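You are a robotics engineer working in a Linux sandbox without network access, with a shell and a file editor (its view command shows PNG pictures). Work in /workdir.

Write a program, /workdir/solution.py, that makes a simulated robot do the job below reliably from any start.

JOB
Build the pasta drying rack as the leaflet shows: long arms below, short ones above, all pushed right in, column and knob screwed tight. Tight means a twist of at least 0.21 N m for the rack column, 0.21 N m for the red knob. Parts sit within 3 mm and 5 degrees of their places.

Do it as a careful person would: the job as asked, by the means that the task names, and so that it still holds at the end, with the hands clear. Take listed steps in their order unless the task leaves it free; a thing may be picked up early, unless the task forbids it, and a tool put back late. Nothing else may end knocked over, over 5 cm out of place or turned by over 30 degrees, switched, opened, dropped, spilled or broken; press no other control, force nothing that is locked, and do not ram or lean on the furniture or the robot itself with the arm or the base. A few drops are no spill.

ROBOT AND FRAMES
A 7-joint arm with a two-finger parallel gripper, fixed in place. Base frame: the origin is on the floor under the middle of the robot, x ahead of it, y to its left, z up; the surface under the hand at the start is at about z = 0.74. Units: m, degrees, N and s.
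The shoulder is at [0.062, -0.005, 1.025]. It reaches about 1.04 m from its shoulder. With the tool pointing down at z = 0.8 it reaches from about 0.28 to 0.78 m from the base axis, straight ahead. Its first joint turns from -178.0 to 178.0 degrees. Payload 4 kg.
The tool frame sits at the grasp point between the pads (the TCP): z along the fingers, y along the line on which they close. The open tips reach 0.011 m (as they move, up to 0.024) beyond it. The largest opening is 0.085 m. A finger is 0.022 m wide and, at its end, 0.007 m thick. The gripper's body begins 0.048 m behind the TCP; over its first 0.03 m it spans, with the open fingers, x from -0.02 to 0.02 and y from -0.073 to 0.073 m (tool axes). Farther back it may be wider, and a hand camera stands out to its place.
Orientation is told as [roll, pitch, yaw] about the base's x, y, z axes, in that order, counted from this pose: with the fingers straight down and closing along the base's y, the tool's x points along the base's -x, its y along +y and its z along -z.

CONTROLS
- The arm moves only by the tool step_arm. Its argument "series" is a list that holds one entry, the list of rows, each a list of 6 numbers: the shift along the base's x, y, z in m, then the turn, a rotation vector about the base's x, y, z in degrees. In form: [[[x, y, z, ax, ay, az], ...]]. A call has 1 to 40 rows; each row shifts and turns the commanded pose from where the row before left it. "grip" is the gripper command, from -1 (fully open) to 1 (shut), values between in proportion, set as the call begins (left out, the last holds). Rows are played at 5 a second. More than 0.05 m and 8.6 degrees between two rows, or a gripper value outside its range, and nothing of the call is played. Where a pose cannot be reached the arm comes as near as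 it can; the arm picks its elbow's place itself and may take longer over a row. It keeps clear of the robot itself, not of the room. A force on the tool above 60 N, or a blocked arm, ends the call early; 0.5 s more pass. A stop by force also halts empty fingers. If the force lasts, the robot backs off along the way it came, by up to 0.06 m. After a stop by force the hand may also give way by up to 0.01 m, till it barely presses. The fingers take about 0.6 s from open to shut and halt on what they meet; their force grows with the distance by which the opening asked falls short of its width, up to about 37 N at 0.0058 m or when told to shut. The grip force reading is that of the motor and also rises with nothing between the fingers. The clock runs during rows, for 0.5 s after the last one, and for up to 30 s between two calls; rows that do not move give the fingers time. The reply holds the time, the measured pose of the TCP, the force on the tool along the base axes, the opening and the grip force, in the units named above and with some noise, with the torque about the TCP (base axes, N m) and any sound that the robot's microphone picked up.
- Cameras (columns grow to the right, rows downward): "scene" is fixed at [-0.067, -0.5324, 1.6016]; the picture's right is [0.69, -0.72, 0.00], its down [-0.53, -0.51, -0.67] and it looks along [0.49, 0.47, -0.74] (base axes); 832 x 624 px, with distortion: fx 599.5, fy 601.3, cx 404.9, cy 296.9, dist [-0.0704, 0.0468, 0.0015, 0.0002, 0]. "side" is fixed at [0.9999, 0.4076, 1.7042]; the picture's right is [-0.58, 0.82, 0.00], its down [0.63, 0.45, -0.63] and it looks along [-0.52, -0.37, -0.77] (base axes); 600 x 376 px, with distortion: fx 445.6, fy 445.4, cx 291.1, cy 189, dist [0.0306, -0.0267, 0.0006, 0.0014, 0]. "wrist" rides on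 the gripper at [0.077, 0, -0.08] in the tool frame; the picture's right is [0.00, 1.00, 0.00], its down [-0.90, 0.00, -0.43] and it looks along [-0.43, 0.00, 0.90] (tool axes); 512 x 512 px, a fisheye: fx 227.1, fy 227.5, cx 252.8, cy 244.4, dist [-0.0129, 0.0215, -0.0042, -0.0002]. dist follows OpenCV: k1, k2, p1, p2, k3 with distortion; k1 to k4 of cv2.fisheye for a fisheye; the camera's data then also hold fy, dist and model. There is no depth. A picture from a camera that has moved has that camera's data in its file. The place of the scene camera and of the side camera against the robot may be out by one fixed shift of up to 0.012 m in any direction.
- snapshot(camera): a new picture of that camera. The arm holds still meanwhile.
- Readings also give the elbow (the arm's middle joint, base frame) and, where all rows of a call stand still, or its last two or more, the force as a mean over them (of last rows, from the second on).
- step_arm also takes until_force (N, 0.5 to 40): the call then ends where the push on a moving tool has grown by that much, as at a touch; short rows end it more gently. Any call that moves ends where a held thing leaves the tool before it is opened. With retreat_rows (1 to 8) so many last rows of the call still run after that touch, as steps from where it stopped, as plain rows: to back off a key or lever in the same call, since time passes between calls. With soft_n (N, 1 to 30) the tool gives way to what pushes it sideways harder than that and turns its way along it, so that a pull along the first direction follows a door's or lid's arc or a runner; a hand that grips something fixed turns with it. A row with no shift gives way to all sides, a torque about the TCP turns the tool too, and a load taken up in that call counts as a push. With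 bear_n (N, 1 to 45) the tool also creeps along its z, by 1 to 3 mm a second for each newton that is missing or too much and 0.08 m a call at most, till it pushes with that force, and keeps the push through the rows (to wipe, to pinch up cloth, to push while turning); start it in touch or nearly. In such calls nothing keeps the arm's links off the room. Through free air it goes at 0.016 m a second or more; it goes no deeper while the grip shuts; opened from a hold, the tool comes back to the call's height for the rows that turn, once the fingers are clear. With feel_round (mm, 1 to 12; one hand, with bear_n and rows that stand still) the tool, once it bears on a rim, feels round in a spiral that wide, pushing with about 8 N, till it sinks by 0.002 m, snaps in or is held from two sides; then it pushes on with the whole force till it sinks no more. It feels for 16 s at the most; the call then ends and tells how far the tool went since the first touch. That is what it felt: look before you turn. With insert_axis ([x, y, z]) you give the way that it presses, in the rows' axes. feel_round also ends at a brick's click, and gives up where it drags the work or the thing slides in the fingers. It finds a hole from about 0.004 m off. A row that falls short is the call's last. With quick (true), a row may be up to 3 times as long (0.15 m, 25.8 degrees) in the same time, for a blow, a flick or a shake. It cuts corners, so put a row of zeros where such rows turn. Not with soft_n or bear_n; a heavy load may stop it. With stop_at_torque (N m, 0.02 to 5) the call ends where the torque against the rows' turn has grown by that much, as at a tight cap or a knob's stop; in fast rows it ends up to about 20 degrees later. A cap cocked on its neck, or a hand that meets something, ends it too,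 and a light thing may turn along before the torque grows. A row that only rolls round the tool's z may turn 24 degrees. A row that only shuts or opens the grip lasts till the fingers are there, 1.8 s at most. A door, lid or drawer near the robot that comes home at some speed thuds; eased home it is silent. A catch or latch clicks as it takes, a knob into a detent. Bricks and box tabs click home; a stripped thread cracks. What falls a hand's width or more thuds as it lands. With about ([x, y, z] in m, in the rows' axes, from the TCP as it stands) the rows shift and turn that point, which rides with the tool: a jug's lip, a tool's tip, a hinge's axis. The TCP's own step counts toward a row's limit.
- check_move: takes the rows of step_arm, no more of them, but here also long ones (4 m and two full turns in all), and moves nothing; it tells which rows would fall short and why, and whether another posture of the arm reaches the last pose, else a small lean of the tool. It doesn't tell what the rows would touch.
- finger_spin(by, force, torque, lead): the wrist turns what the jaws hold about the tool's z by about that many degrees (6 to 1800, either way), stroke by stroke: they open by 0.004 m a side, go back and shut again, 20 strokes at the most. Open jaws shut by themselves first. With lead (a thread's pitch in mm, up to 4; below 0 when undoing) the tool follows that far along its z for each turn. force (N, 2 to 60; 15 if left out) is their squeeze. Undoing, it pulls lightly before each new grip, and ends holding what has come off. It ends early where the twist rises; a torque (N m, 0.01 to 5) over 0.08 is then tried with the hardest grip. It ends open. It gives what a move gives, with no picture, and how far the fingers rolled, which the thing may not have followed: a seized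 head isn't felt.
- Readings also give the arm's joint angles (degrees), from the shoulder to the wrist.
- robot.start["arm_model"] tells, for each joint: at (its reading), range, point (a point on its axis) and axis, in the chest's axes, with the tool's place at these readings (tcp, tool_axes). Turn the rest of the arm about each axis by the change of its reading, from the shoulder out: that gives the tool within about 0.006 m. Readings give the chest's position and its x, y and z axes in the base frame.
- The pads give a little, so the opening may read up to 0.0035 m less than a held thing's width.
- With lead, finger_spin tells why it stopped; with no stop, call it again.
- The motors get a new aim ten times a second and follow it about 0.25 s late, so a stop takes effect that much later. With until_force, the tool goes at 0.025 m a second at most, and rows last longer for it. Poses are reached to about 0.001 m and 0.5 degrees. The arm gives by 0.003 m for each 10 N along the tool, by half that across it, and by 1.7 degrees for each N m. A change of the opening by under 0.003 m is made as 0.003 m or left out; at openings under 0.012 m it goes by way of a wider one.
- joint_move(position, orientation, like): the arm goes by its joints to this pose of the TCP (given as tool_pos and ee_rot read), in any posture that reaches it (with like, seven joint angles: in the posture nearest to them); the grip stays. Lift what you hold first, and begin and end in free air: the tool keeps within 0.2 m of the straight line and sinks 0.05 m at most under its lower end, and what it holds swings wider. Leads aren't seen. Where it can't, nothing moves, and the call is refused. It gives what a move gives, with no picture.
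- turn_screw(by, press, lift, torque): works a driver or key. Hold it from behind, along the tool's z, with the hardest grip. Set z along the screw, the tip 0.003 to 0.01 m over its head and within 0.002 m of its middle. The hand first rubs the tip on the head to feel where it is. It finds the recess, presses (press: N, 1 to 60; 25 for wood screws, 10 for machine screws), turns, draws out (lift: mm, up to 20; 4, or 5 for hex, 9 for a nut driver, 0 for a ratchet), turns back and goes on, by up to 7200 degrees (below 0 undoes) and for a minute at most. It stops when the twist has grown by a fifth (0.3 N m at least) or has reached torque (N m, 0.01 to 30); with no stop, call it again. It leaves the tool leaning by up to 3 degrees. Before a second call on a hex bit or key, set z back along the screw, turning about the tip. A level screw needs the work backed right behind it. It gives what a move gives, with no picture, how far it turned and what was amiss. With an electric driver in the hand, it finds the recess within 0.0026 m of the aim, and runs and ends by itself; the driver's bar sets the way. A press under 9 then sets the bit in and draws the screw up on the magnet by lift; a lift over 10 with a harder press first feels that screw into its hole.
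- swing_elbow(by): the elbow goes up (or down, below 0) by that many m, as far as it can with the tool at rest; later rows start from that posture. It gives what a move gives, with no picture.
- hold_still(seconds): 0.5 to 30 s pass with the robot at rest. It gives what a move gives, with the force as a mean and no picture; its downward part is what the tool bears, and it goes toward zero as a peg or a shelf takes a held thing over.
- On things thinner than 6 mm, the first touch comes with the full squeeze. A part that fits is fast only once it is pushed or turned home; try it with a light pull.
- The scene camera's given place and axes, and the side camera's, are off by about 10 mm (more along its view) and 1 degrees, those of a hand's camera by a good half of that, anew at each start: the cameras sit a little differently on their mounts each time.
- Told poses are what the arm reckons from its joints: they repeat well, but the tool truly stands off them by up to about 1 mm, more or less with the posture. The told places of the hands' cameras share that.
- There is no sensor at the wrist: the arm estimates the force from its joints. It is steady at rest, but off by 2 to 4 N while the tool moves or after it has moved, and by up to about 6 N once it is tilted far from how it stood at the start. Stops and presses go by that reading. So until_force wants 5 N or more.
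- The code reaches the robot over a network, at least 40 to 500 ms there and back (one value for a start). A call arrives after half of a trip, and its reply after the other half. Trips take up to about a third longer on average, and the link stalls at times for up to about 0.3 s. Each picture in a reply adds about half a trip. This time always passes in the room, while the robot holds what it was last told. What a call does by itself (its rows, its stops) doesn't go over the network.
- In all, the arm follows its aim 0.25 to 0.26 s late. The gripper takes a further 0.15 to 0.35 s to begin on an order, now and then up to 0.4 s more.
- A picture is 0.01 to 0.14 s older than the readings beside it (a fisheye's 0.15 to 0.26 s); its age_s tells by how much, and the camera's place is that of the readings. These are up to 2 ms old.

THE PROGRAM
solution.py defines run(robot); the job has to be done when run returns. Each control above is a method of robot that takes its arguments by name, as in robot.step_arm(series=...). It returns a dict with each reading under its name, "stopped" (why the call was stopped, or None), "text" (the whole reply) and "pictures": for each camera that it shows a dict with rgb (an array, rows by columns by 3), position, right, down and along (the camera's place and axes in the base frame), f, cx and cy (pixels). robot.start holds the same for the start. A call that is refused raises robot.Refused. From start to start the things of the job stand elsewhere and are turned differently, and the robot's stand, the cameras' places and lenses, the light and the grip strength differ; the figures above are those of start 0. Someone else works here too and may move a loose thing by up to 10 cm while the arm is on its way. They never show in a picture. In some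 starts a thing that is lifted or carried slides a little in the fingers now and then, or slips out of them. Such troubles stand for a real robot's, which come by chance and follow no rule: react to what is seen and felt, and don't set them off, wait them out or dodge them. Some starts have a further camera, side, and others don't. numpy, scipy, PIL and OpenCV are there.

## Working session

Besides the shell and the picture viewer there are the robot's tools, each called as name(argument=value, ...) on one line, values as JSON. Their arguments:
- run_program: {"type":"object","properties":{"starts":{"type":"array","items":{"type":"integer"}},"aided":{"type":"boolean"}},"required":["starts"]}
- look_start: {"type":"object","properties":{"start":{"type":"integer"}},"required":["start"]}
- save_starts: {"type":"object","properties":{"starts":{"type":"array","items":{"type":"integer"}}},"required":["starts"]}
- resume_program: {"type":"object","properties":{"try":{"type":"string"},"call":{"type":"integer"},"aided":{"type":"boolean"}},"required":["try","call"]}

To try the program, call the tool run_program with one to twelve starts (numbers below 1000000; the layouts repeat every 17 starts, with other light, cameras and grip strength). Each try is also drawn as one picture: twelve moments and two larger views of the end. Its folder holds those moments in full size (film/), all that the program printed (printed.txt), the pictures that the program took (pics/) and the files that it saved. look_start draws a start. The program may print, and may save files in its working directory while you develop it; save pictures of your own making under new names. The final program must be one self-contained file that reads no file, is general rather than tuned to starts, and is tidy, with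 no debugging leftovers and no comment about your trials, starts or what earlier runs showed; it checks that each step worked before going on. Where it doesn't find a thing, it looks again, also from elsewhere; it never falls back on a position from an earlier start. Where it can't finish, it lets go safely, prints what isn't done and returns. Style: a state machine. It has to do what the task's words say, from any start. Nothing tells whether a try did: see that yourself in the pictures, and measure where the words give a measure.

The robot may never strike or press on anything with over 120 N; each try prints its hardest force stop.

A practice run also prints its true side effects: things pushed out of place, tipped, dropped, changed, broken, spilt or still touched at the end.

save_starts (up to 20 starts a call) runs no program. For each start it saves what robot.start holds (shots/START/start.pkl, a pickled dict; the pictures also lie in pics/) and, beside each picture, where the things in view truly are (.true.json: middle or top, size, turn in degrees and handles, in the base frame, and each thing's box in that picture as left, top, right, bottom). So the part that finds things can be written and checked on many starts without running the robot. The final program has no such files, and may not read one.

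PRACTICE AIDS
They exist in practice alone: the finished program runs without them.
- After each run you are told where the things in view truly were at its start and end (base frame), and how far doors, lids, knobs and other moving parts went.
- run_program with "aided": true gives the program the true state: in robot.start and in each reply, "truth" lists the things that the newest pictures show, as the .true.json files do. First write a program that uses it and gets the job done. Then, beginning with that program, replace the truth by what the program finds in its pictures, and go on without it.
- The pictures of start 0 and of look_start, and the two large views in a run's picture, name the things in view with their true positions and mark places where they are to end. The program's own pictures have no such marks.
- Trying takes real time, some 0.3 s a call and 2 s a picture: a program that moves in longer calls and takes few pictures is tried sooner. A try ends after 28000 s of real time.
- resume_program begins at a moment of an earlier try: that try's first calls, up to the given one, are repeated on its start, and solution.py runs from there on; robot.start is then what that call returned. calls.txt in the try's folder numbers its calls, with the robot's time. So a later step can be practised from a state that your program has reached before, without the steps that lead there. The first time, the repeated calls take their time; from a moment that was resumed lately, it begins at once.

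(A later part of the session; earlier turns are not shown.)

run_program(starts=[7,1], aided=true)

```text
start 7: the program ran to its end; ended at 157 s after 66 calls; force stops 0; side effects: none; picture: runs/020_start7/film.png
truly, at the start (base frame, m): marble foot middle [0.487, 0.221, 0.768], turned -57.0 degrees; dark foot collar middle [0.55, -0.341, 0.749], turned 8.0 degrees; large hub middle [0.382, -0.068, 0.752], turned -141.0 degrees; long rack arm middle [0.45, 0.621, 0.758], turned -89.0 degrees; long rack arm middle [0.45, 0.583, 0.758], turned -89.0 degrees; long rack arm middle [0.451, 0.545, 0.758], turned -89.0 degrees; long rack arm middle [0.452, 0.507, 0.758], turned -89.0 degrees; long rack arm middle [0.452, 0.469, 0.758], turned -89.0 degrees; long rack arm middle [0.453, 0.431, 0.758], turned -89.0 degrees; spacer sleeve middle [0.659, -0.354, 0.758], turned -27.0 degrees; small hub middle [0.442, 0.046, 0.752], turned -43.0 degrees; short rack arm middle [0.498, -0.126, 0.758], turned -84.0 degrees; short rack arm middle [0.502, -0.164, 0.758], turned -84.0 degrees; short rack arm middle [0.506, -0.202, 0.758], turned -84.0 degrees; short rack arm middle [0.51, -0.24, 0.758], turned -84.0 degrees; rack column middle [0.623, -0.16, 0.754], turned -79.0 degrees
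truly, at the end (base frame, m): marble foot middle [0.487, 0.221, 0.768], turned -57.0 degrees; dark foot collar middle [0.488, 0.22, 0.776], turned 58.0 degrees; large hub middle [0.382, -0.068, 0.752], turned -141.0 degrees; long rack arm middle [0.45, 0.621, 0.758], turned -89.0 degrees; long rack arm middle [0.45, 0.583, 0.758], turned -89.0 degrees; long rack arm middle [0.451, 0.545, 0.758], turned -89.0 degrees; long rack arm middle [0.452, 0.507, 0.758], turned -89.0 degrees; long rack arm middle [0.452, 0.469, 0.758], turned -89.0 degrees; long rack arm middle [0.453, 0.431, 0.758], turned -89.0 degrees; spacer sleeve middle [0.659, -0.354, 0.758], turned -27.0 degrees; small hub middle [0.442, 0.046, 0.752], turned -43.0 degrees; short rack arm middle [0.498, -0.126, 0.758], turned -84.0 degrees; short rack arm middle [0.502, -0.164, 0.758], turned -84.0 degrees; short rack arm middle [0.506, -0.202, 0.758], turned -84.0 degrees; short rack arm middle [0.51, -0.24, 0.758], turned -84.0 degrees; rack column middle [0.617, -0.256, 0.754], turned -179.0 degrees
abel.split()[1]))
          ~~~~~~~^^^^^^^^^^^^^^^^^^^^^^^^^^^^^^^^
  File "solution.py", line 1236, in run
    state = state()
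  File "solution.py", line 1078, in stand_column
    self.take(column, grip)
    ~~~~~~~~~^^^^^^^^^^^^^^
  File "solution.py", line 915, in take
    raise Trouble("the %s is not where it was seen" % part.shape.name)
<run_path>.Trouble: the column is not where it was seen

t 156.9 calls 66

start 1: the program ran to its end; ended at 294 s after 109 calls; force stops 0; side effects: pt low hub is still touched; picture: runs/020_start1/film.png
truly, at the start (base frame, m): marble foot middle [0.492, 0.412, 0.768], turned -80.0 degrees; dark foot collar middle [0.699, 0.102, 0.749], turned 42.0 degrees; large hub middle [0.533, 0.011, 0.752], turned -18.0 degrees; long rack arm middle [0.2, 0.678, 0.758], turned -79.0 degrees; long rack arm middle [0.208, 0.641, 0.758], turned -79.0 degrees; long rack arm middle [0.215, 0.604, 0.758], turned -79.0 degrees; long rack arm middle [0.223, 0.567, 0.758], turned -79.0 degrees; long rack arm middle [0.23, 0.529, 0.758], turned -79.0 degrees; long rack arm middle [0.238, 0.492, 0.758], turned -79.0 degrees; spacer sleeve middle [0.855, 0.289, 0.758], turned -39.0 degrees; small hub middle [0.645, 0.041, 0.752], turned -171.0 degrees; short rack arm middle [0.551, 0.216, 0.758], turned -16.0 degrees; short rack arm middle [0.588, 0.206, 0.758], turned -16.0 degrees; short rack arm middle [0.624, 0.195, 0.758], turned -16.0 degrees; short rack arm middle [0.661, 0.185, 0.758], turned -16.0 degrees; rack column middle [0.895, 0.144, 0.754], turned 87.0 degrees
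truly, at the end (base frame, m): marble foot middle [0.492, 0.413, 0.768], turned -80.0 degrees; dark foot collar middle [0.491, 0.412, 0.776], turned 75.0 degrees; large hub middle [0.537, 0.212, 0.875], turned 30.0 degrees; long rack arm middle [0.2, 0.678, 0.758], turned -79.0 degrees; long rack arm middle [0.208, 0.641, 0.758], turned -79.0 degrees; long rack arm middle [0.215, 0.604, 0.758], turned -79.0 degrees; long rack arm middle [0.223, 0.567, 0.758], turned -79.0 degrees; long rack arm middle [0.23, 0.529, 0.758], turned -79.0 degrees; long rack arm middle [0.238, 0.492, 0.758], turned -79.0 degrees; spacer sleeve middle [0.855, 0.289, 0.758], turned -39.0 degrees; small hub middle [0.645, 0.041, 0.752], turned -171.0 degrees; short rack arm middle [0.551, 0.216, 0.758], turned -16.0 degrees; short rack arm middle [0.588, 0.206, 0.758], turned -16.0 degrees; short rack arm middle [0.624, 0.195, 0.758], turned -16.0 degrees; short rack arm middle [0.661, 0.185, 0.758], turned -16.0 degrees; rack column middle [0.492, 0.413, 0.887], turned -19.0 degrees
f.view_of_rack(lambda: over(heading, tip + 0.04, back))
  File "solution.py", line 883, in view_of_rack
    self.hand.travel(*pose())
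    ~~~~~~~~~~~~~~~~^^^^^^^^^
  File "solution.py", line 284, in travel
    self.swing(q)
    ~~~~~~~~~~^^^
  File "solution.py", line 296, in swing
    raise Trouble("the arm finds no way to the pose") from None
<run_path>.Trouble: the arm finds no way to the pose

t 293.6 calls 109
```

```bash
cd /workdir && ls && wc -l src/*.py dev/*.py && cat src/10_base.py src/20_hand.py
```

```text
__pycache__
dev
pics
runs
shots
solution.py
src
start0
   141 src/10_base.py
   161 src/20_hand.py
   248 src/30_view.py
   188 src/40_find.py
    52 src/50_grip.py
   446 src/60_job.py
    40 dev/ba0.py
    46 dev/ba1.py
    47 dev/ba2.py
    25 dev/body_arm.py
    48 dev/exp1.py
    36 dev/geo.py
    32 dev/lib0.py
   111 dev/lib1.py
    25 dev/lib_exp.py
    10 dev/mont.py
    34 dev/off.py
    46 dev/tools.py
    72 dev/tools2.py
    74 dev/vis0.py
  1882 total
from collections import Counter
from itertools import product

import cv2
import numpy as np
from scipy.ndimage import map_coordinates
from scipy.spatial.transform import Rotation

UP = np.array([0.0, 0.0, 1.0])
TOOL_DOWN = np.diag([-1.0, 1.0, -1.0])
CAMERA_AT = np.array([0.0773, 0.0, -0.0799])
CAMERA_AXES = np.array([[0.0, 1.0, 0.0], [-0.9028, 0.0, -0.43], [-0.43, 0.0, 0.9028]]).T
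FULL_OPENING = 0.085
TABLE = 0.74
LOW, TALL = 0.04, 0.29


class Trouble(Exception):
    """A step did not work; the state machine decides how to go on."""


class Dropped(Trouble):
    """The held part has left the fingers."""


# ---------------------------------------------------------------- geometry

def norm(v):
    return float(np.linalg.norm(v))


def unit(v):
    return v / np.maximum(np.linalg.norm(v, axis=-1, keepdims=True), 1e-12)


def flat(v):
    return np.asarray(v, float) * [1.0, 1.0, 0.0]


def at_height(p, z):
    return np.array([p[0], p[1], z])


def wrap(angle, period=360.0):
    return (angle + period / 2) % period - period / 2


def toward(heading):
    return np.array([np.cos(np.radians(heading)), np.sin(np.radians(heading)), 0.0])


def heading_of(v):
    return float(np.degrees(np.arctan2(v[1], v[0])))


def turn(vector):
    """Rotation matrix of a rotation vector in degrees."""
    return Rotation.from_rotvec(vector, degrees=True).as_matrix()


def turn_of(matrix):
    return Rotation.from_matrix(matrix).as_rotvec(degrees=True)


def turn_onto(a, b):
    """The shortest rotation that takes the unit vector a to b."""
    return turn(unit(np.cross(a, b)) * angle_between(a, b))


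def angle_between(a, b):
    return float(np.degrees(np.arctan2(norm(np.cross(a, b)), np.dot(a, b))))


def frame_about(axis):
    x = unit(np.cross([0.0, 1.0, 0.0] if abs(axis[2]) > 0.7 else UP, axis))
    return np.column_stack([x, np.cross(axis, x), axis])


def tool_frame(heading, lean=0.0, roll=0.0):
    """Tool axes with the camera's side toward heading, the fingers leaning that way and rolled about it."""
    return turn(UP * heading) @ turn([roll, 0, 0]) @ turn([0, -lean, 0]) @ np.diag([1.0, -1.0, -1.0])


def tool_heading(rot):
    return heading_of(rot[:, 1]) + 90.0


def tip_reach(opening):
    """How far the finger tips stand beyond the TCP at this opening."""
    return 0.0243 - 0.05715 * (1 - np.sqrt(1 - (opening / 0.1143 - 0.092) ** 2))


def low_corner(rot, opening):
    """From the TCP to the lowest edge of the pads."""
    return rot @ [-0.011 * np.sign(rot[2, 0]), 0.0, tip_reach(opening)]


# ---------------------------------------------------------------- the arm

class Kinematics:
    """The arm's own model, for choosing poses that it reaches with room to spare."""

    def __init__(self, start):
        model, chest = start["arm_model"], np.array(start["chest position"])
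        self.zero = np.array(model["at"])
        self.limits = np.array(model["range"])
        self.points = np.array(model["point"]) + chest
        self.axes = unit(np.array(model["axis"]))
        self.tcp = np.array(model["tcp"]) + chest
        self.tool = np.array(model["tool_axes"]).T
        self.base = flat(self.points[0])

    def bearing(self, p):
        return heading_of(p - self.base)

    def forward(self, q):
        """The pose of the tool and the places of the joints."""
        rot, shift, points = np.eye(3), np.zeros(3), []
        for joint, point in zip(turn(self.axes * (q - self.zero)[:, None]), self.points):
            points.append(rot @ point + shift)
            shift = shift + rot @ (point - joint @ point)
            rot = rot @ joint
        return rot @ self.tcp + shift, rot @ self.tool, np.array(points)

    def posture(self, p, rot):
        """The joint angles for a pose, with the elbow up and the wrist bent down."""
        shoulder, elbow, wrist = self.points[[1, 3, 5]]
        upper, fore = norm(elbow - shoulder), norm(wrist - elbow)
        reach = p - rot[:, 2] * norm(self.tcp - wrist) - at_height(self.base, shoulder[2])
        bend = np.arccos(np.clip((reach @ reach - upper ** 2 - fore ** 2) / (2 * upper * fore), -1, 1))
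        lift = np.arctan2(norm(flat(reach)), reach[2]) - np.arctan2(fore * np.sin(bend), upper + fore * np.cos(bend))
        arm = [heading_of(reach), np.degrees(lift), 0.0, np.degrees(bend)]
        left = self.forward(np.array(arm + [0.0, 0.0, 0.0]))[1].T @ rot
        hand = [np.arctan2(left[1, 2], -left[0, 2]), np.arccos(np.clip(left[2, 2], -1, 1)),
                np.arctan2(left[2, 1], left[2, 0])]
        return np.r_[arm, np.degrees(hand)]

    def leeway(self, q):
        """The degrees that a posture keeps from the joints' ends and from a straight elbow or wrist."""
        ends = min(np.min(q - self.limits[:, 0]), np.min(self.limits[:, 1] - q))
        return min(ends, q[3] - 12, q[5] - 4, 125 - abs(q[4]))


class Hand:
    """Moves the tool and keeps track of the pose that it was last told."""

    STILL = [np.zeros(6)]

    def __init__(self, robot):
        self.robot = robot
        self.arm = Kinematics(robot.start)
        self.room = Room(self.arm.base)
        self.mount = np.zeros(6)
        self.load = self.source = None
        self.note(robot.start)

    @property
    def held(self):
        """The held part in the base frame."""
        return self.load.moved(self.p, self.rot)

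    def hold(self, part):
        self.load = part.moved(-self.rot.T @ self.p, self.rot.T)

    def note(self, reply, keep_aim=False):
        self.reply = reply
        self.p = np.array(reply["tool_pos"])
        self.rot = Rotation.from_euler("xyz", reply["ee_rot"], degrees=True).as_matrix() @ TOOL_DOWN
        self.force = np.array(reply.get("mean force", reply["wrist_force"]))
        self.opening = reply["opening"]
        self.joints = np.array(reply["joint angles"])
        if not keep_aim:
            self.aim_p, self.aim_rot = self.p, self.rot
        if self.load and self.opening < 0.005:
            name, self.load = self.load.shape.name, None
            raise Dropped("the %s slipped out of the fingers" % name)

    def play(self, rows, **options):
        """Plays the rows; True if they all ran."""
        for first in range(0, len(rows), 40):
            part = np.array(rows[first:first + 40], float)
            reply = self.robot.step_arm(series=[part.tolist()], **options)
            for row in part:
                self.aim_p, self.aim_rot = self.aim_p + row[:3], turn(row[3:]) @ self.aim_rot
            cut = bool(reply["stopped"]) or "out of reach" in reply["text"]
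            self.note(reply, keep_aim=not (cut or "bear_n" in options or "soft_n" in options))
            if cut:
                return False
        return True

    def rows(self, poses, step=0.04):
        """Rows from the pose last told through the given poses."""
        rows, (p0, rot0) = [], (self.aim_p, self.aim_rot)
        for p, rot in poses:
            shift, spin = p - p0, turn_of(rot @ rot0.T)
            count = max(1, int(np.ceil(max(norm(shift) / step, norm(spin) / 8.4))))
            rows, p0, rot0 = rows + [np.r_[shift, spin] / count] * count, p, rot
        return rows

    def move(self, p, rot=None, step=0.04, **options):
        """A straight move; True if nothing stopped it."""
        return self.play(self.rows([(p, self.aim_rot if rot is None else rot)], step) + self.STILL * 2, **options)

    def go(self, p, rot=None, step=0.04, within=0.003, point=np.zeros(3)):
        """A straight move through free air that brings a point of the tool to its place."""
        rot = self.aim_rot if rot is None else rot
        goal = p + rot @ point
        for _ in range(4):
            if not self.move(p, rot, step):
                raise Trouble("a move did not arrive: %s" % (self.reply["stopped"] or "out of reach"))
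            miss = goal - self.p - self.rot @ point
            if norm(miss) < within:
                return
            p = p + 0.7 * miss

    def body(self, q):
        """Middles and radii of balls that cover the forearm, the gripper and what it holds."""
        p, rot, joints = self.arm.forward(q)
        half = self.opening / 2 + 0.005
        balls = [(0, half, 0.005, 0.015), (0, -half, 0.005, 0.015), (0, 0.05, -0.05, 0.025), (0, -0.05, -0.05, 0.025),
                 (0, 0, -0.09, 0.042), (0.078, 0, -0.09, 0.022), (0, 0, -0.17, 0.07), (0, 0, -0.26, 0.055)]
        if self.load:
            balls += [(*self.load.at(s), self.load.shape.radius) for s in np.linspace(0, self.load.shape.extent, 6)]
        balls = np.array(balls)
        forearm = joints[5] + np.outer([0.0, 0.3, 0.6, 1.0], joints[3] - joints[5])
        return np.vstack([balls[:, :3] @ rot.T + p, forearm]), np.r_[balls[:, 3], [0.055] * 4]

    def gaps(self, q, low):
        middles, radii = self.body(q)
        return self.room.clearance(middles, low) - radii

    def ease(self, poses):
        """How well the arm takes these poses, in degrees of leeway; a lack of clearance counts against it."""
        postures = [self.arm.posture(*pose) for pose in poses]
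        leeway = min(self.arm.leeway(q) for q in postures)
        lack = max(np.sum(np.maximum(0.025 - self.gaps(q, low=False), 0)) for q in postures)
        return min(leeway, 20 + 0.1 * leeway) - 500 * lack - 0.02 * abs(postures[0][6] - self.joints[6])

    def lead_out(self, p, rot, aside, height):
        """Two postures that lead from a pose: away from the rack by aside, then up to that height over the table."""
        if self.room.rack:
            away = flat(p - self.room.rack[0].base)
            p = p + unit(away - 0.02 * flat(rot[:, 2])) * aside * (norm(away) < 0.35)
        outward, top = unit(flat(p - self.arm.base)), at_height(p, max(p[2], self.room.table + height))
        postures = [self.arm.posture(top + outward * d, rot) for d in (0, -0.04, 0.04, -0.08, -0.13, 0.1, -0.19, -0.26)]
        return self.arm.posture(p, rot), max(postures, key=lambda q: min(self.arm.leeway(q), 6))

    def route(self, p, rot):
        """Postures that lead to a pose: straight there if that is clear, or else round the rack and over the top."""
        first, last = self.arm.posture(self.aim_p, self.aim_rot), self.arm.posture(p, rot)
        first, routes = self.joints + wrap(first - self.joints), []
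        for height, aside in product((0.0, 0.11, 0.18, 0.25, 0.32, 0.38, 0.44), (0.0, 0.06, 0.12)):
            leaving = [first + wrap(q - first) for q in self.lead_out(self.aim_p, self.aim_rot, aside, height)]
            corners = [first, *leaving, *self.lead_out(p, rot, aside, height)[::-1], last]
            route = [first] + [a + (b - a) * t for a, b in zip(corners, corners[1:])
                               for t in np.linspace(0, 1, 2 + int(np.abs(b - a).max() / 3))[1:]]
            gaps = np.array([self.gaps(q, low=True) for q in route])
            gone = np.r_[0, np.cumsum(np.abs(np.diff(route, axis=0)).max(1))][:, None]
            wanted = np.minimum(0.028, np.minimum(gaps[0], gaps[-1]).clip(0.008) + np.zeros_like(gaps))
            wanted = np.minimum(wanted, np.minimum(gaps[0] + 0.001 * gone, gaps[-1] + 0.001 * (gone[-1] - gone)) - 0.004)
            routes.append((min(np.min(gaps - wanted), 0.002 * min(map(self.arm.leeway, corners[1:-1])), 0.0), route))
            if routes[-1][0] == 0:
                break
        return max(routes, key=lambda r: r[0])[1]

    def paced(self, route):
        """The postures of a route that lie one row apart."""
        poses = [self.arm.forward(q)[:2] for q in route]
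        rows = np.cumsum([0] + [max(norm(b[0] - a[0]) / 0.044, norm(turn_of(b[1] @ a[1].T)) / 7.8, 1e-6)
                                for a, b in zip(poses, poses[1:])])
        marks = np.linspace(0, rows[-1], 2 + int(rows[-1]))[1:]
        return np.column_stack([np.interp(marks, rows, joint) for joint in np.transpose(route)])

    def travel(self, p, rot):
        """Goes through free air to a pose, clear of the room and with the elbow up."""
        route = self.paced(self.route(p, rot))
        poses = [self.arm.forward(q)[:2] for q in route]
        if not self.play(self.rows(poses[:-1] + [(p, rot)], step=0.049) + self.STILL * 2):
            if self.reply["stopped"]:
                raise Trouble("a move was stopped: %s" % self.reply["stopped"])
            nearest = min(range(len(route)), key=lambda i: norm(poses[i][0] - self.p)
                          + 0.003 * norm(turn_of(poses[i][1] @ self.rot.T)))
            for q in [*route[nearest + 3:-1:5], route[-1]]:
                self.swing(q)
        if abs(self.joints[2]) > 20:
            self.note(self.robot.swing_elbow(by=0.3))
        if norm(self.p - p) > 0.003 or norm(turn_of(self.rot @ rot.T)) > 1.5:
            self.go(p, rot)

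    def swing(self, q):
        p, rot = self.arm.forward(q)[:2]
        angles = Rotation.from_matrix(rot @ TOOL_DOWN).as_euler("xyz", degrees=True)
        try:
            self.note(self.robot.joint_move(position=p.tolist(), orientation=angles.tolist(), like=q.tolist()))
        except self.robot.Refused:
            raise Trouble("the arm finds no way to the pose") from None

    def open_to(self, width):
        self.play(self.STILL, grip=float(np.clip(1 - 2 * width / FULL_OPENING, -1, 1)))

    def look(self):
        return View(self.robot.snapshot(camera="wrist")["pictures"]["wrist"], self)
```

```bash
cd /workdir && cat src/50_grip.py src/60_job.py
```

```text
# ---------------------------------------------------------------- grips

class Grip:
    """A way to take a part: the tool's heading (for a lying part, against its axis), lean and roll.

    A lying part is taken at the given length from its base, where it has the given width.
    """

    def __init__(self, heading, lean, roll=0.0, length=None, width=None):
        self.heading, self.lean, self.roll, self.length, self.width = heading, lean, roll, length, width

    def span(self, part):
        return self.width or 2 * part.shape.radius

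    def opening(self, part):
        return min(self.span(part) + (0.010 if self.span(part) < 0.02 else 0.020), FULL_OPENING)

    def pose(self, part, table):
        if self.length is None:
            rot = tool_frame(self.heading, self.lean)
            return part.base + UP * 0.004 - low_corner(rot, self.span(part)), rot
        rot = tool_frame(heading_of(part.axis) + self.heading, self.lean, self.roll)
        hang = 0.011 * abs(rot[2, 0]) + (self.opening(part) / 2 + 0.007) * abs(rot[2, 1])
        depth = min((part.base[2] - table - 0.003 - hang) / -rot[2, 2], 0.007)
        return part.at(self.length) + rot[:, 2] * (depth - tip_reach(self.span(part))), rot

    def hover(self, part, table):
        p, rot = self.pose(part, table)
        return p + UP * 0.04, rot

    def fingers(self, part, table):
        """The outer corners of the open fingers."""
        p, rot = self.pose(part, table)
        half, tip = self.opening(part) / 2, tip_reach(self.opening(part))
        steps = ((0.011, 0.008, 0.0), (0.014, 0.018, 0.02), (0.02, 0.033, 0.042))
        return p + np.array([(a * x, b * (half + y), tip - z) for x, y, z in steps
                             for a, b in product((-1, 0, 1), (-1, 1))]) @ rot.T


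STANDING_GRIPS = [Grip(heading, lean) for lean in (40, 50) for heading in range(0, 360, 10)]
ERECTING_GRIPS = [Grip(180, lean, roll, 0.06, 0.0275) for lean in (45, 32) for roll in (0, -12, 12)]
ROD_GRIPS = [Grip(heading, lean, roll, 0.122, 0.0095) for heading in (0, 180) for lean in (0, 20, 40)
             for roll in (0, -15, 15, -30, 30)]


def arm_grips(shape):
    """Grips with the camera toward either end; that end goes into the hub."""
    ahead = 0.1 if shape is LONG_ARM else 0.063
    return [Grip(heading, lean, roll, ahead if heading else shape.length - ahead)
            for heading in (0, 180) for lean in (20, 8) for roll in (0, -12, 12, -22, 22)]


# ---------------------------------------------------------------- the job

SEAT = {COLLAR: 0.027, COLUMN: 0.045, LARGE_HUB: 0.150, SLEEVE: 0.174, SMALL_HUB: 0.210, KNOB: 0.234}
STUD_TOP, ROD_TOP = 0.057, 0.245
SOCKET_DEPTH = 0.017
PITCH = 1.25


class Job:
    """The state machine: each state does one step, checks it and gives the next state."""

    def __init__(self, robot):
        self.hand = Hand(robot)
        self.room = self.hand.room
        self.rounds = 0

    @property
    def foot(self):
        return self.room.rack[0]

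    def on_rack(self, shape):
        return [part for part in self.room.rack if part.shape is shape]

    def missing(self, known=()):
        """The shapes of the parts that are neither on the rack nor among the known ones."""
        left = Counter({shape: shape.count for shape in SHAPES})
        return list((left - Counter(part.shape for part in [*self.room.rack, *known])).elements())

    def seated(self, shape):
        return Part(shape, self.foot.base + UP * SEAT[shape])

    # ------------------------------------------------------------ looking

    def look_over_table(self):
        """Pictures from above the whole table, from other places each time."""
        hand, room = self.hand, self.room
        radius, lean, offset = ((0.46, 25, 0), (0.56, 20, 13), (0.36, 15, -13))[self.rounds % 3]
        self.rounds += 1
        bearings = np.array([70, 43, 16, -11, -38]) + offset
        hand.open_to(FULL_OPENING)
        views = []
        for bearing in bearings if hand.arm.bearing(hand.p) > 16 else bearings[::-1]:
            hand.travel(room.base + toward(bearing) * radius + UP * (room.table + 0.34), tool_frame(bearing, lean))
            views.append(hand.look())
        return views

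    def look_at(self, place, distance):
        def pose(heading, lean):
            rot = tool_frame(heading, lean)
            return place - rot[:, 2] * distance - rot @ CAMERA_AT, rot
        best = max(product(range(0, 360, 20), (0, 15, 30)), key=lambda way: self.hand.ease([pose(*way)]) - 0.2 * way[1])
        self.hand.travel(*pose(*best))
        return self.hand.look()

    def look_again(self, place):
        """Looks down on a place where things may have changed, and renews what is known of the parts round it."""
        self.hand.open_to(FULL_OPENING)
        view = self.look_at(at_height(place, self.room.table), 0.33)
        kept = [part for part in self.room.loose if norm(flat(part.centre - place)) > 0.16]
        self.room.loose = kept + find_parts([view], self.room, self.missing(kept), kept + self.room.rack[:1])
        say("look again", mm(place), [(p.shape.name, mm(p.centre)) for p in self.room.loose[len(kept):]])  # DEV

    def locate(self, shape):
        """The loose part of this shape that is nearest to the rack; it is searched for if none is known."""
        for _ in range(4):
            known = [part for part in self.room.loose if part.shape is shape]
            if known:
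                return min(known, key=lambda part: norm(flat(part.centre - self.foot.base)))
            self.room.loose = find_parts(self.look_over_table(), self.room, self.missing(), self.room.rack[:1])
        raise Trouble("the %s is nowhere to be seen" % shape.name)

    def sight_foot(self, view):
        """Measures where the foot stands and shifts the known rack with it; False if it stands well elsewhere."""
        before = [self.hand.held] if self.hand.load else []
        seen = fit([view], self.foot, reach=10, before=before)
        say(" foot", mm(seen.base - self.foot.base), round(seen.support, 2))  # DEV
        if seen.support < 0.4:
            found = find_parts([view], self.room, [FOOT])
            if not found:
                found = find_parts([self.look_at(self.foot.base, 0.48)], self.room, [FOOT])
            if not found:
                raise Trouble("the foot is not in sight")
            seen = found[0]
        shift = flat(seen.base - self.foot.base)
        self.room.rack = [part.moved(shift) for part in self.room.rack]
        return seen.support >= 0.4 and norm(shift) < 0.008

    def view_of_rack(self, pose):
        """A picture from a pose that depends on where the rack stands."""
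        for _ in range(3):
            self.hand.travel(*pose())
            view = self.hand.look()
            if self.sight_foot(view):
                return view
        raise Trouble("the foot's place is unclear")

    # ------------------------------------------------------------ taking and leaving

    def rate(self, part, grip, space):
        """How good a grip is: the arm's ease, less what the fingers lack of free space."""
        table, fingers = self.room.table, grip.fingers(part, self.room.table)
        free = np.min(np.maximum(self.room.plan.read(space, fingers), fingers[:, 2] - table - LOW))
        cramped = 0.0 if part.shape.count > 1 else 1500 * max(0.015 - free, 0.0)
        return self.hand.ease([grip.pose(part, table), grip.hover(part, table)]) - cramped

    def best_grip(self, part, grips):
        """The best of these grips and its rating; the first in the list is the usual way to lean."""
        space = self.room.space_round(part)
        return max(((grip, self.rate(part, grip, space) - 0.4 * abs(grip.lean - grips[0].lean) - 0.4 * abs(grip.roll))
                    for grip in grips), key=lambda entry: entry[1])

    def take(self, part, grip):
        """Looks at a loose part from close by, grips it and lifts it."""
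        hand, table = self.hand, self.room.table
        say("take", part.shape.name, mm(part.centre), vars(grip))  # DEV
        hand.open_to(grip.opening(part))
        hand.travel(*grip.hover(part, table))
        view = hand.look()
        seen = lay_on(view, part, 16)
        say(" seen", mm(seen.centre - part.centre), round(seen.support, 2))  # DEV
        if seen.support < 0.4:
            self.look_again(part.centre)
            raise Trouble("the %s is not where it was seen" % part.shape.name)
        p, rot = grip.pose(seen, table)
        self.room.loose.remove(part)
        hand.source = p, rot
        hand.go(p + UP * 0.03, rot, within=0.001)
        hand.move(p, step=0.01, until_force=12)
        if hand.p[2] > p[2] + 0.003:
            raise Trouble("the fingers met something beside the %s" % part.shape.name)
        hand.open_to(0.0)
        say(" gripped", hand.opening, mm(hand.p - p), hand.force)  # DEV
        if abs(hand.opening - grip.span(part)) > 0.004:
            raise Trouble("the fingers did not close on the %s" % part.shape.name)
        hand.hold(seen)
        hand.load.base[1], hand.load.axis = 0.0, unit(hand.load.axis * [1, 0, 1])
        hand.go(hand.aim_p + UP * 0.04, step=0.02)

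    def release(self, room=0.016):
        load, self.hand.load = self.hand.load, None
        self.hand.open_to(self.hand.opening + room)
        return load.moved(self.hand.p, self.hand.rot)

    def put_down(self, p, rot):
        """Sets the held part down on the table, with the tool at this pose."""
        hand = self.hand
        hand.travel(p + UP * 0.05, rot)
        hand.move(p - UP * 0.001, step=0.01, until_force=6)
        part = self.release(0.01)
        hand.go(hand.aim_p + UP * 0.05)
        self.room.loose.append(self.room.settled(part))
        self.look_again(part.centre)

    def measure_load(self, view):
        """Fits the held part anew: it may have slid or tilted between the pads."""
        hand, was = self.hand, self.hand.held
        seen = fit([view], was, (0.004, 0.0003, 0.004), (0.2, 1.0, 0.001), hand.rot, reach=10)
        say(" in hand", mm((seen.base - was.base)), mm(seen.top - was.top), round(seen.support, 2))  # DEV
        hand.hold(seen)

    def upright(self, heading, place):
        """The pose of the tool that stands the held part upright on a place."""
        load = self.hand.load
        rot = tool_frame(heading, 0)
        rot = turn_onto(rot @ load.axis, UP) @ rot
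        return place - rot @ load.base, rot

    # ------------------------------------------------------------ the states

    def survey(self):
        """Maps the table, finds the parts and learns how the camera sits on the hand."""
        hand, room = self.hand, self.room
        room.rack = []
        views = self.look_over_table()
        room.chart(views)
        standing = [part for part in find_parts(views, room, SHAPES) if not part.shape.lies]
        if len(standing) < 4:
            raise Trouble("too few of the parts are in sight")
        hand.mount, standing = fit_mount(views, standing, hand.mount, 6)
        room.table = standing[0].base[2]
        room.rack = [part for part in standing if part.shape is FOOT]
        mark = max((part for part in standing if part.shape in (COLLAR, LARGE_HUB, SMALL_HUB)),
                   key=lambda part: min(hand.ease([pose]) for pose in self.poses_round(part)))
        near = []
        for pose in self.poses_round(mark):
            hand.travel(*pose)
            near.append(hand.look())
        mount, fitted = fit_mount(views + near, standing, hand.mount, 16)
        mark = fitted[standing.index(mark)]
        say("mount", mm(mount[:3]), np.degrees(mount[3:]).round(2), "table", mm(mark.base), [round(lay_on(view, mark, 2).support, 2) for view in near])  # DEV
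        if min(lay_on(view, mark, 2).support for view in near) < 0.45:
            raise Trouble("the %s did not stay in its place" % mark.shape.name)
        hand.mount, room.table, room.rack = mount, mark.base[2], []
        room.chart(views)
        parts = find_parts(views, room, self.missing())
        room.rack, room.loose = ([part for part in parts if (part.shape is FOOT) == foot] for foot in (True, False))
        say("found", len(parts), "missing", [shape.name for shape in self.missing(room.loose)])  # DEV
        if not room.rack:
            raise Trouble("the foot is not in sight")
        return self.collar

    def poses_round(self, part):
        """Poses from which the camera sees a part near by, from several sides and in several corners of its picture."""
        bearing, poses = self.hand.arm.bearing(part.base), []
        for heading, lean, distance, ray in ((100, 0, 0.25, (0, -10)), (100, 0, 0.14, (0, -25)), (30, 10, 0.14, (30, -20)),
                                             (-50, 40, 0.15, (0, -40)), (-100, 15, 0.16, (-30, -20))):
            rot = tool_frame(bearing + heading, lean)
            p = part.top - rot @ turn([*ray, 0]) @ UP * distance - rot @ CAMERA_AT
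            poses.append((at_height(p, max(p[2], self.room.table + 0.075)), rot))
        return poses

    def stack(self, shape, tip):
        """Takes a bored part and slides it over the stud or the rod, whose tip is that high, down to its seat."""
        hand = self.hand
        part = self.locate(shape)
        self.take(part, self.best_grip(part, STANDING_GRIPS)[0])
        ckpt(self, shape.name + " held")  # DEV

        def over(heading, height, back=0.0):
            return self.upright(heading, self.foot.base + UP * height - toward(heading) * back)
        back = 0.13 if shape is COLLAR else 0.09
        heading = max(range(0, 360, 15), key=lambda heading: hand.ease(
            [over(heading, tip + 0.04, back), over(heading, tip + 0.02), over(heading, SEAT[shape])]))
        view = self.view_of_rack(lambda: over(heading, tip + 0.04, back))
        self.measure_load(view)
        hand.go(*over(heading, tip + 0.025))
        hand.go(*over(heading, tip + 0.004), within=0.0005, point=hand.load.base)
        ckpt(self, shape.name + " over")  # DEV
        self.lower(SEAT[shape] + (0.004 if shape is KNOB else 0.0))
        self.release()
        self.room.rack.append(self.seated(shape))
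        hand.go(hand.aim_p - toward(heading) * 0.07 + UP * 0.02)
        view = hand.look()
        seen = fit([view], self.seated(shape), (0.001, 0.001, 0.01), reach=10)
        say(" seated", mm(seen.base - self.seated(shape).base), round(seen.support, 2))  # DEV

    def lower(self, seat):
        """Lowers the held part until its base is at that height, feeling for the way where it catches."""
        hand = self.hand
        for _ in range(4):
            left = hand.held.base[2] - self.room.table - seat
            hand.move(hand.aim_p - UP * (left + 0.002), step=0.005, until_force=9)
            left = hand.held.base[2] - self.room.table - seat
            say(" lowered", mm(hand.held.base - self.foot.base), hand.force)  # DEV
            if left > 0.002:
                hand.play(hand.STILL * 2, bear_n=12, feel_round=3, insert_axis=[0, 0, -1])
                left = hand.held.base[2] - self.room.table - seat
                say(" felt", mm(hand.held.base - self.foot.base), hand.force)  # DEV
            if left <= 0.002:
                return
        raise Trouble("the %s does not go down" % hand.load.shape.name)

    def collar(self):
        self.stack(COLLAR, STUD_TOP)
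        return self.stand_column

    def bring_column(self):
        """Lays the column where the hand can take it to stand it up."""
        hand, room = self.hand, self.room
        column = self.locate(COLUMN)
        grip, space = self.best_grip(column, ROD_GRIPS)[0], room.space_round(column)
        places = room.plan.points[::4, ::4].reshape(-1, 3)
        places = at_height(places.T, np.full(len(places), column.base[2])).T
        options = []
        for heading in range(0, 360, 15):
            spine = places[:, None] + np.outer(np.linspace(0, 0.2, 7), toward(heading))
            free = np.minimum(room.plan.read(space, spine), room.plan.read(room.to_edge, spine) - 0.03).min(1)
            options += [(norm(place + toward(heading) * 0.1 - column.at(0.1)) + 0.001 * angle_between(
                toward(heading), column.axis), Part(COLUMN, place, toward(heading))) for place in places[free > 0.045]]
        for _, laid in sorted(options, key=lambda option: option[0])[::3]:
            poses = [way(laid, room.table) for each in (grip, ERECTING_GRIPS[0]) for way in (each.pose, each.hover)]
            if hand.ease(poses) > 14:
                self.take(column, grip)
                self.put_down(*grip.pose(laid, room.table))
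                return self.stand_column
        raise Trouble("there is no free place for the column")

    def stand_column(self):
        """Takes the column by its wood, turns it upright and sets it on the stud."""
        hand = self.hand
        column = self.locate(COLUMN)
        grip, rating = self.best_grip(column, ERECTING_GRIPS)
        say("column grip", round(rating, 1))  # DEV
        if rating < 3:
            return self.bring_column
        self.take(column, grip)
        ckpt(self, "column held")  # DEV

        def over(heading, height):
            return self.upright(heading, self.foot.base + UP * height)
        heading = max(range(0, 360, 15), key=lambda heading: hand.ease([over(heading, 0.11), over(heading, 0.05)]))
        view = self.view_of_rack(lambda: over(heading, STUD_TOP + 0.05))
        self.measure_load(view)
        hand.go(*over(heading, STUD_TOP + 0.004), within=0.0005, point=hand.load.base)
        hand.look()  # DEV
        ckpt(self, "column over")  # DEV
        self.lower(0.051)
        self.release(0.03)
        self.room.rack.append(self.seated(COLUMN))
        hand.go(hand.aim_p + toward(heading) * 0.06 + UP * 0.02)
        seen = fit([hand.look()], self.seated(COLUMN).moved(UP * 0.005), (0.001, 0.001, 0.01), (3, 3, 0.001), reach=10)
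        say(" stands", mm(seen.base - self.foot.base), seen.axis, round(seen.support, 2))  # DEV
        return self.screw_column

    def spin(self, height, opening, **turning):
        """Grips the rack from above at that height and turns what is there with the wrist."""
        hand = self.hand
        p = self.foot.base + UP * height
        rot = max((tool_frame(heading) for heading in range(0, 360, 15)),
                  key=lambda rot: hand.ease([(p, rot), (p + UP * 0.07, rot)]) - 0.1 * abs(hand.arm.posture(p, rot)[6]))
        hand.open_to(opening)
        hand.travel(p + UP * 0.07, rot)
        hand.go(p, step=0.02, within=0.0007)
        hand.note(hand.robot.finger_spin(lead=PITCH, **turning))
        reply = hand.reply
        hand.open_to(opening)
        hand.go(hand.aim_p + UP * 0.07)
        return reply

    def screw_column(self):
        self.spin(0.225, 0.03, by=1800, force=30)
        return self.tighten_column

    def swing_round(self, pose, angle, axis):
        """Poses that carry a pose round an upright axis by that angle."""
        p, rot = pose
        steps = np.linspace(0, angle, 2 + int(abs(angle) / 5))[1:]
        return [(axis + turn(UP * step) @ (p - axis), turn(UP * step) @ rot) for step in steps]

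    def tighten_column(self):
        """Twists the column by its wood until it resists."""
        hand = self.hand

        def pose(heading, back=0.0):
            rot = tool_frame(heading, -45)
            return self.foot.base + UP * 0.115 - rot[:, 2] * 0.008 + toward(heading) * back, rot
        heading = max(range(0, 360, 15), key=lambda heading: hand.ease(
            [pose(heading, 0.07), pose(heading), pose(heading - 40)]))
        hand.open_to(0.05)
        view = self.view_of_rack(lambda: pose(heading, 0.07))
        seen = fit([view], self.seated(COLUMN), (0.001, 0.001, 0.01), reach=10)
        say(" column", mm(seen.base - self.foot.base), round(seen.support, 2))  # DEV
        ckpt(self, "before tightening")  # DEV
        for _ in range(2):
            hand.go(*pose(heading), within=0.001)
            hand.open_to(0.0)
            hand.play(hand.rows(self.swing_round(pose(heading), -40, self.foot.base)) + hand.STILL * 3)
            twist = hand.reply["torque"][2]
            hand.open_to(0.05)
            hand.play(hand.STILL * 2)
            say(" twist", twist, hand.reply["torque"][2])  # DEV
        hand.go(*pose(heading - 40, 0.07))
        return self.large_hub

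    def large_hub(self):
        self.stack(LARGE_HUB, ROD_TOP)
        return self.long_arm

    def plug(self, shape, hub_shape):
        """Takes an arm, pushes it into a free socket of the hub and turns the hub on by one socket."""
        hand, pitch = self.hand, 360 / shape.count
        arm = self.locate(shape)
        grip = self.best_grip(arm, arm_grips(shape))[0]
        self.take(arm, grip)
        if grip.heading:
            hand.load = Part(shape, hand.load.top, -hand.load.axis)
        ckpt(self, shape.name + " held")  # DEV
        bottom = hub_shape.radius - SOCKET_DEPTH

        def facing(azimuth, radius, centre, pitched=0.0):
            rot = tool_frame(azimuth + 180, 20)
            rot = turn_onto(rot @ hand.load.axis, -toward(azimuth)) @ rot
            return centre + toward(azimuth) * radius - rot @ hand.load.top, rot @ turn([0, pitched, 0])

        def sighting(azimuth):
            p, rot = facing(azimuth, 0.15, self.seated(hub_shape).centre, 22)
            return p - UP * 0.01, rot
        placed = self.on_rack(shape)
        if not placed:
            centre = self.seated(hub_shape).centre
            self.station = max(range(0, 360, 10), key=lambda azimuth: hand.ease(
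                [sighting(azimuth)] + [facing(azimuth + step, radius, centre) for radius in (bottom, 0.045)
                                       for step in (-pitch / 2, 0, pitch / 2, pitch)]))
        view = self.view_of_rack(lambda: sighting(self.station))
        hub = fit([view], self.seated(hub_shape), (0.003, 0.003, 0.001), reach=6, before=[hand.held] + placed)
        azimuth = self.station + wrap(true_yaw(hub_shape) - self.station, pitch)
        say(" hub", mm(hub.centre - self.seated(hub_shape).centre), round(hub.support, 2), "station", self.station, "azimuth", azimuth)  # DEV
        hand.go(*facing(azimuth, hub_shape.radius + 0.02, hub.centre))
        view = hand.look()
        seen = fit([view], hand.held, (0.004, 0.0003, 0.004), (0.001, 2.0, 0.2), hand.rot, reach=6)  # DEV
        say(" in hand", mm(seen.top - hand.held.top), round(seen.support, 2))  # DEV
        seen = fit([view], hub, (0.003, 0.003, 1e-5), reach=4, before=[hand.held] + placed)  # DEV
        say(" hub near", mm(seen.centre - hub.centre), round(seen.support, 2))  # DEV
        hand.go(*facing(azimuth, hub_shape.radius + 0.004, hub.centre), within=0.0005, point=hand.load.top)
        ckpt(self, "before socket")  # DEV
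        inward = -toward(azimuth)
        hand.move(hand.aim_p + inward * (SOCKET_DEPTH + 0.004), step=0.004, until_force=9)
        say(" in", mm(norm(flat(hand.held.top - hub.centre))), hand.force @ inward)  # DEV
        if norm(flat(hand.held.top - hub.centre)) > bottom + 0.008:
            hand.go(hand.aim_p - inward * 0.03)
            raise Trouble("the %s missed its socket" % shape.name)
        angle = self.station + pitch - azimuth + 2
        hand.play(hand.rows(self.swing_round(facing(azimuth, bottom, hub.centre), angle, hub.centre)) + hand.STILL)
        azimuth += angle
        hand.move(*facing(azimuth, bottom - 0.003, hub.centre), step=0.002)
        say(" pushed", mm(norm(flat(hand.held.top - hub.centre))), hand.force @ -toward(azimuth))  # DEV
        self.release(0.012)
        self.room.rack = [part for part in self.room.rack if part.shape is not shape]
        self.room.rack += [Part(shape, hub.centre + toward(azimuth + k * pitch) * bottom, toward(azimuth + k * pitch))
                           for k in range(len(placed) + 1)]
        hand.go(hand.aim_p + UP * 0.05 + toward(azimuth) * 0.06)
        view, home = hand.look(), self.on_rack(shape)[0]
        seen = fit([view], home, (0.004, 0.001, 0.002), (0.001, 3, 3), np.column_stack([home.axis, np.cross(UP, home.axis), UP]), reach=10, before=[hub])
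        say(" arm out by", mm((seen.top - home.top) @ home.axis), "droop", mm(seen.top[2] - home.top[2]), round(seen.support, 2))  # DEV

    def long_arm(self):
        self.plug(LONG_ARM, LARGE_HUB)
        return self.long_arm if LONG_ARM in self.missing() else self.sleeve

    def sleeve(self):
        self.stack(SLEEVE, ROD_TOP)
        return self.small_hub

    def small_hub(self):
        self.stack(SMALL_HUB, ROD_TOP)
        return self.short_arm

    def short_arm(self):
        self.plug(SHORT_ARM, SMALL_HUB)
        return self.short_arm if SHORT_ARM in self.missing() else self.knob

    def knob(self):
        self.stack(KNOB, ROD_TOP)
        return self.screw_knob

    def screw_knob(self):
        self.spin(0.262, 0.05, by=1800, force=30, torque=0.35)
        self.look_at(self.foot.base, 0.5)
        return None

    def run(self, state):
        while state:
            ckpt(self, "STATE " + state.__name__)  # DEV
            state = state()
```

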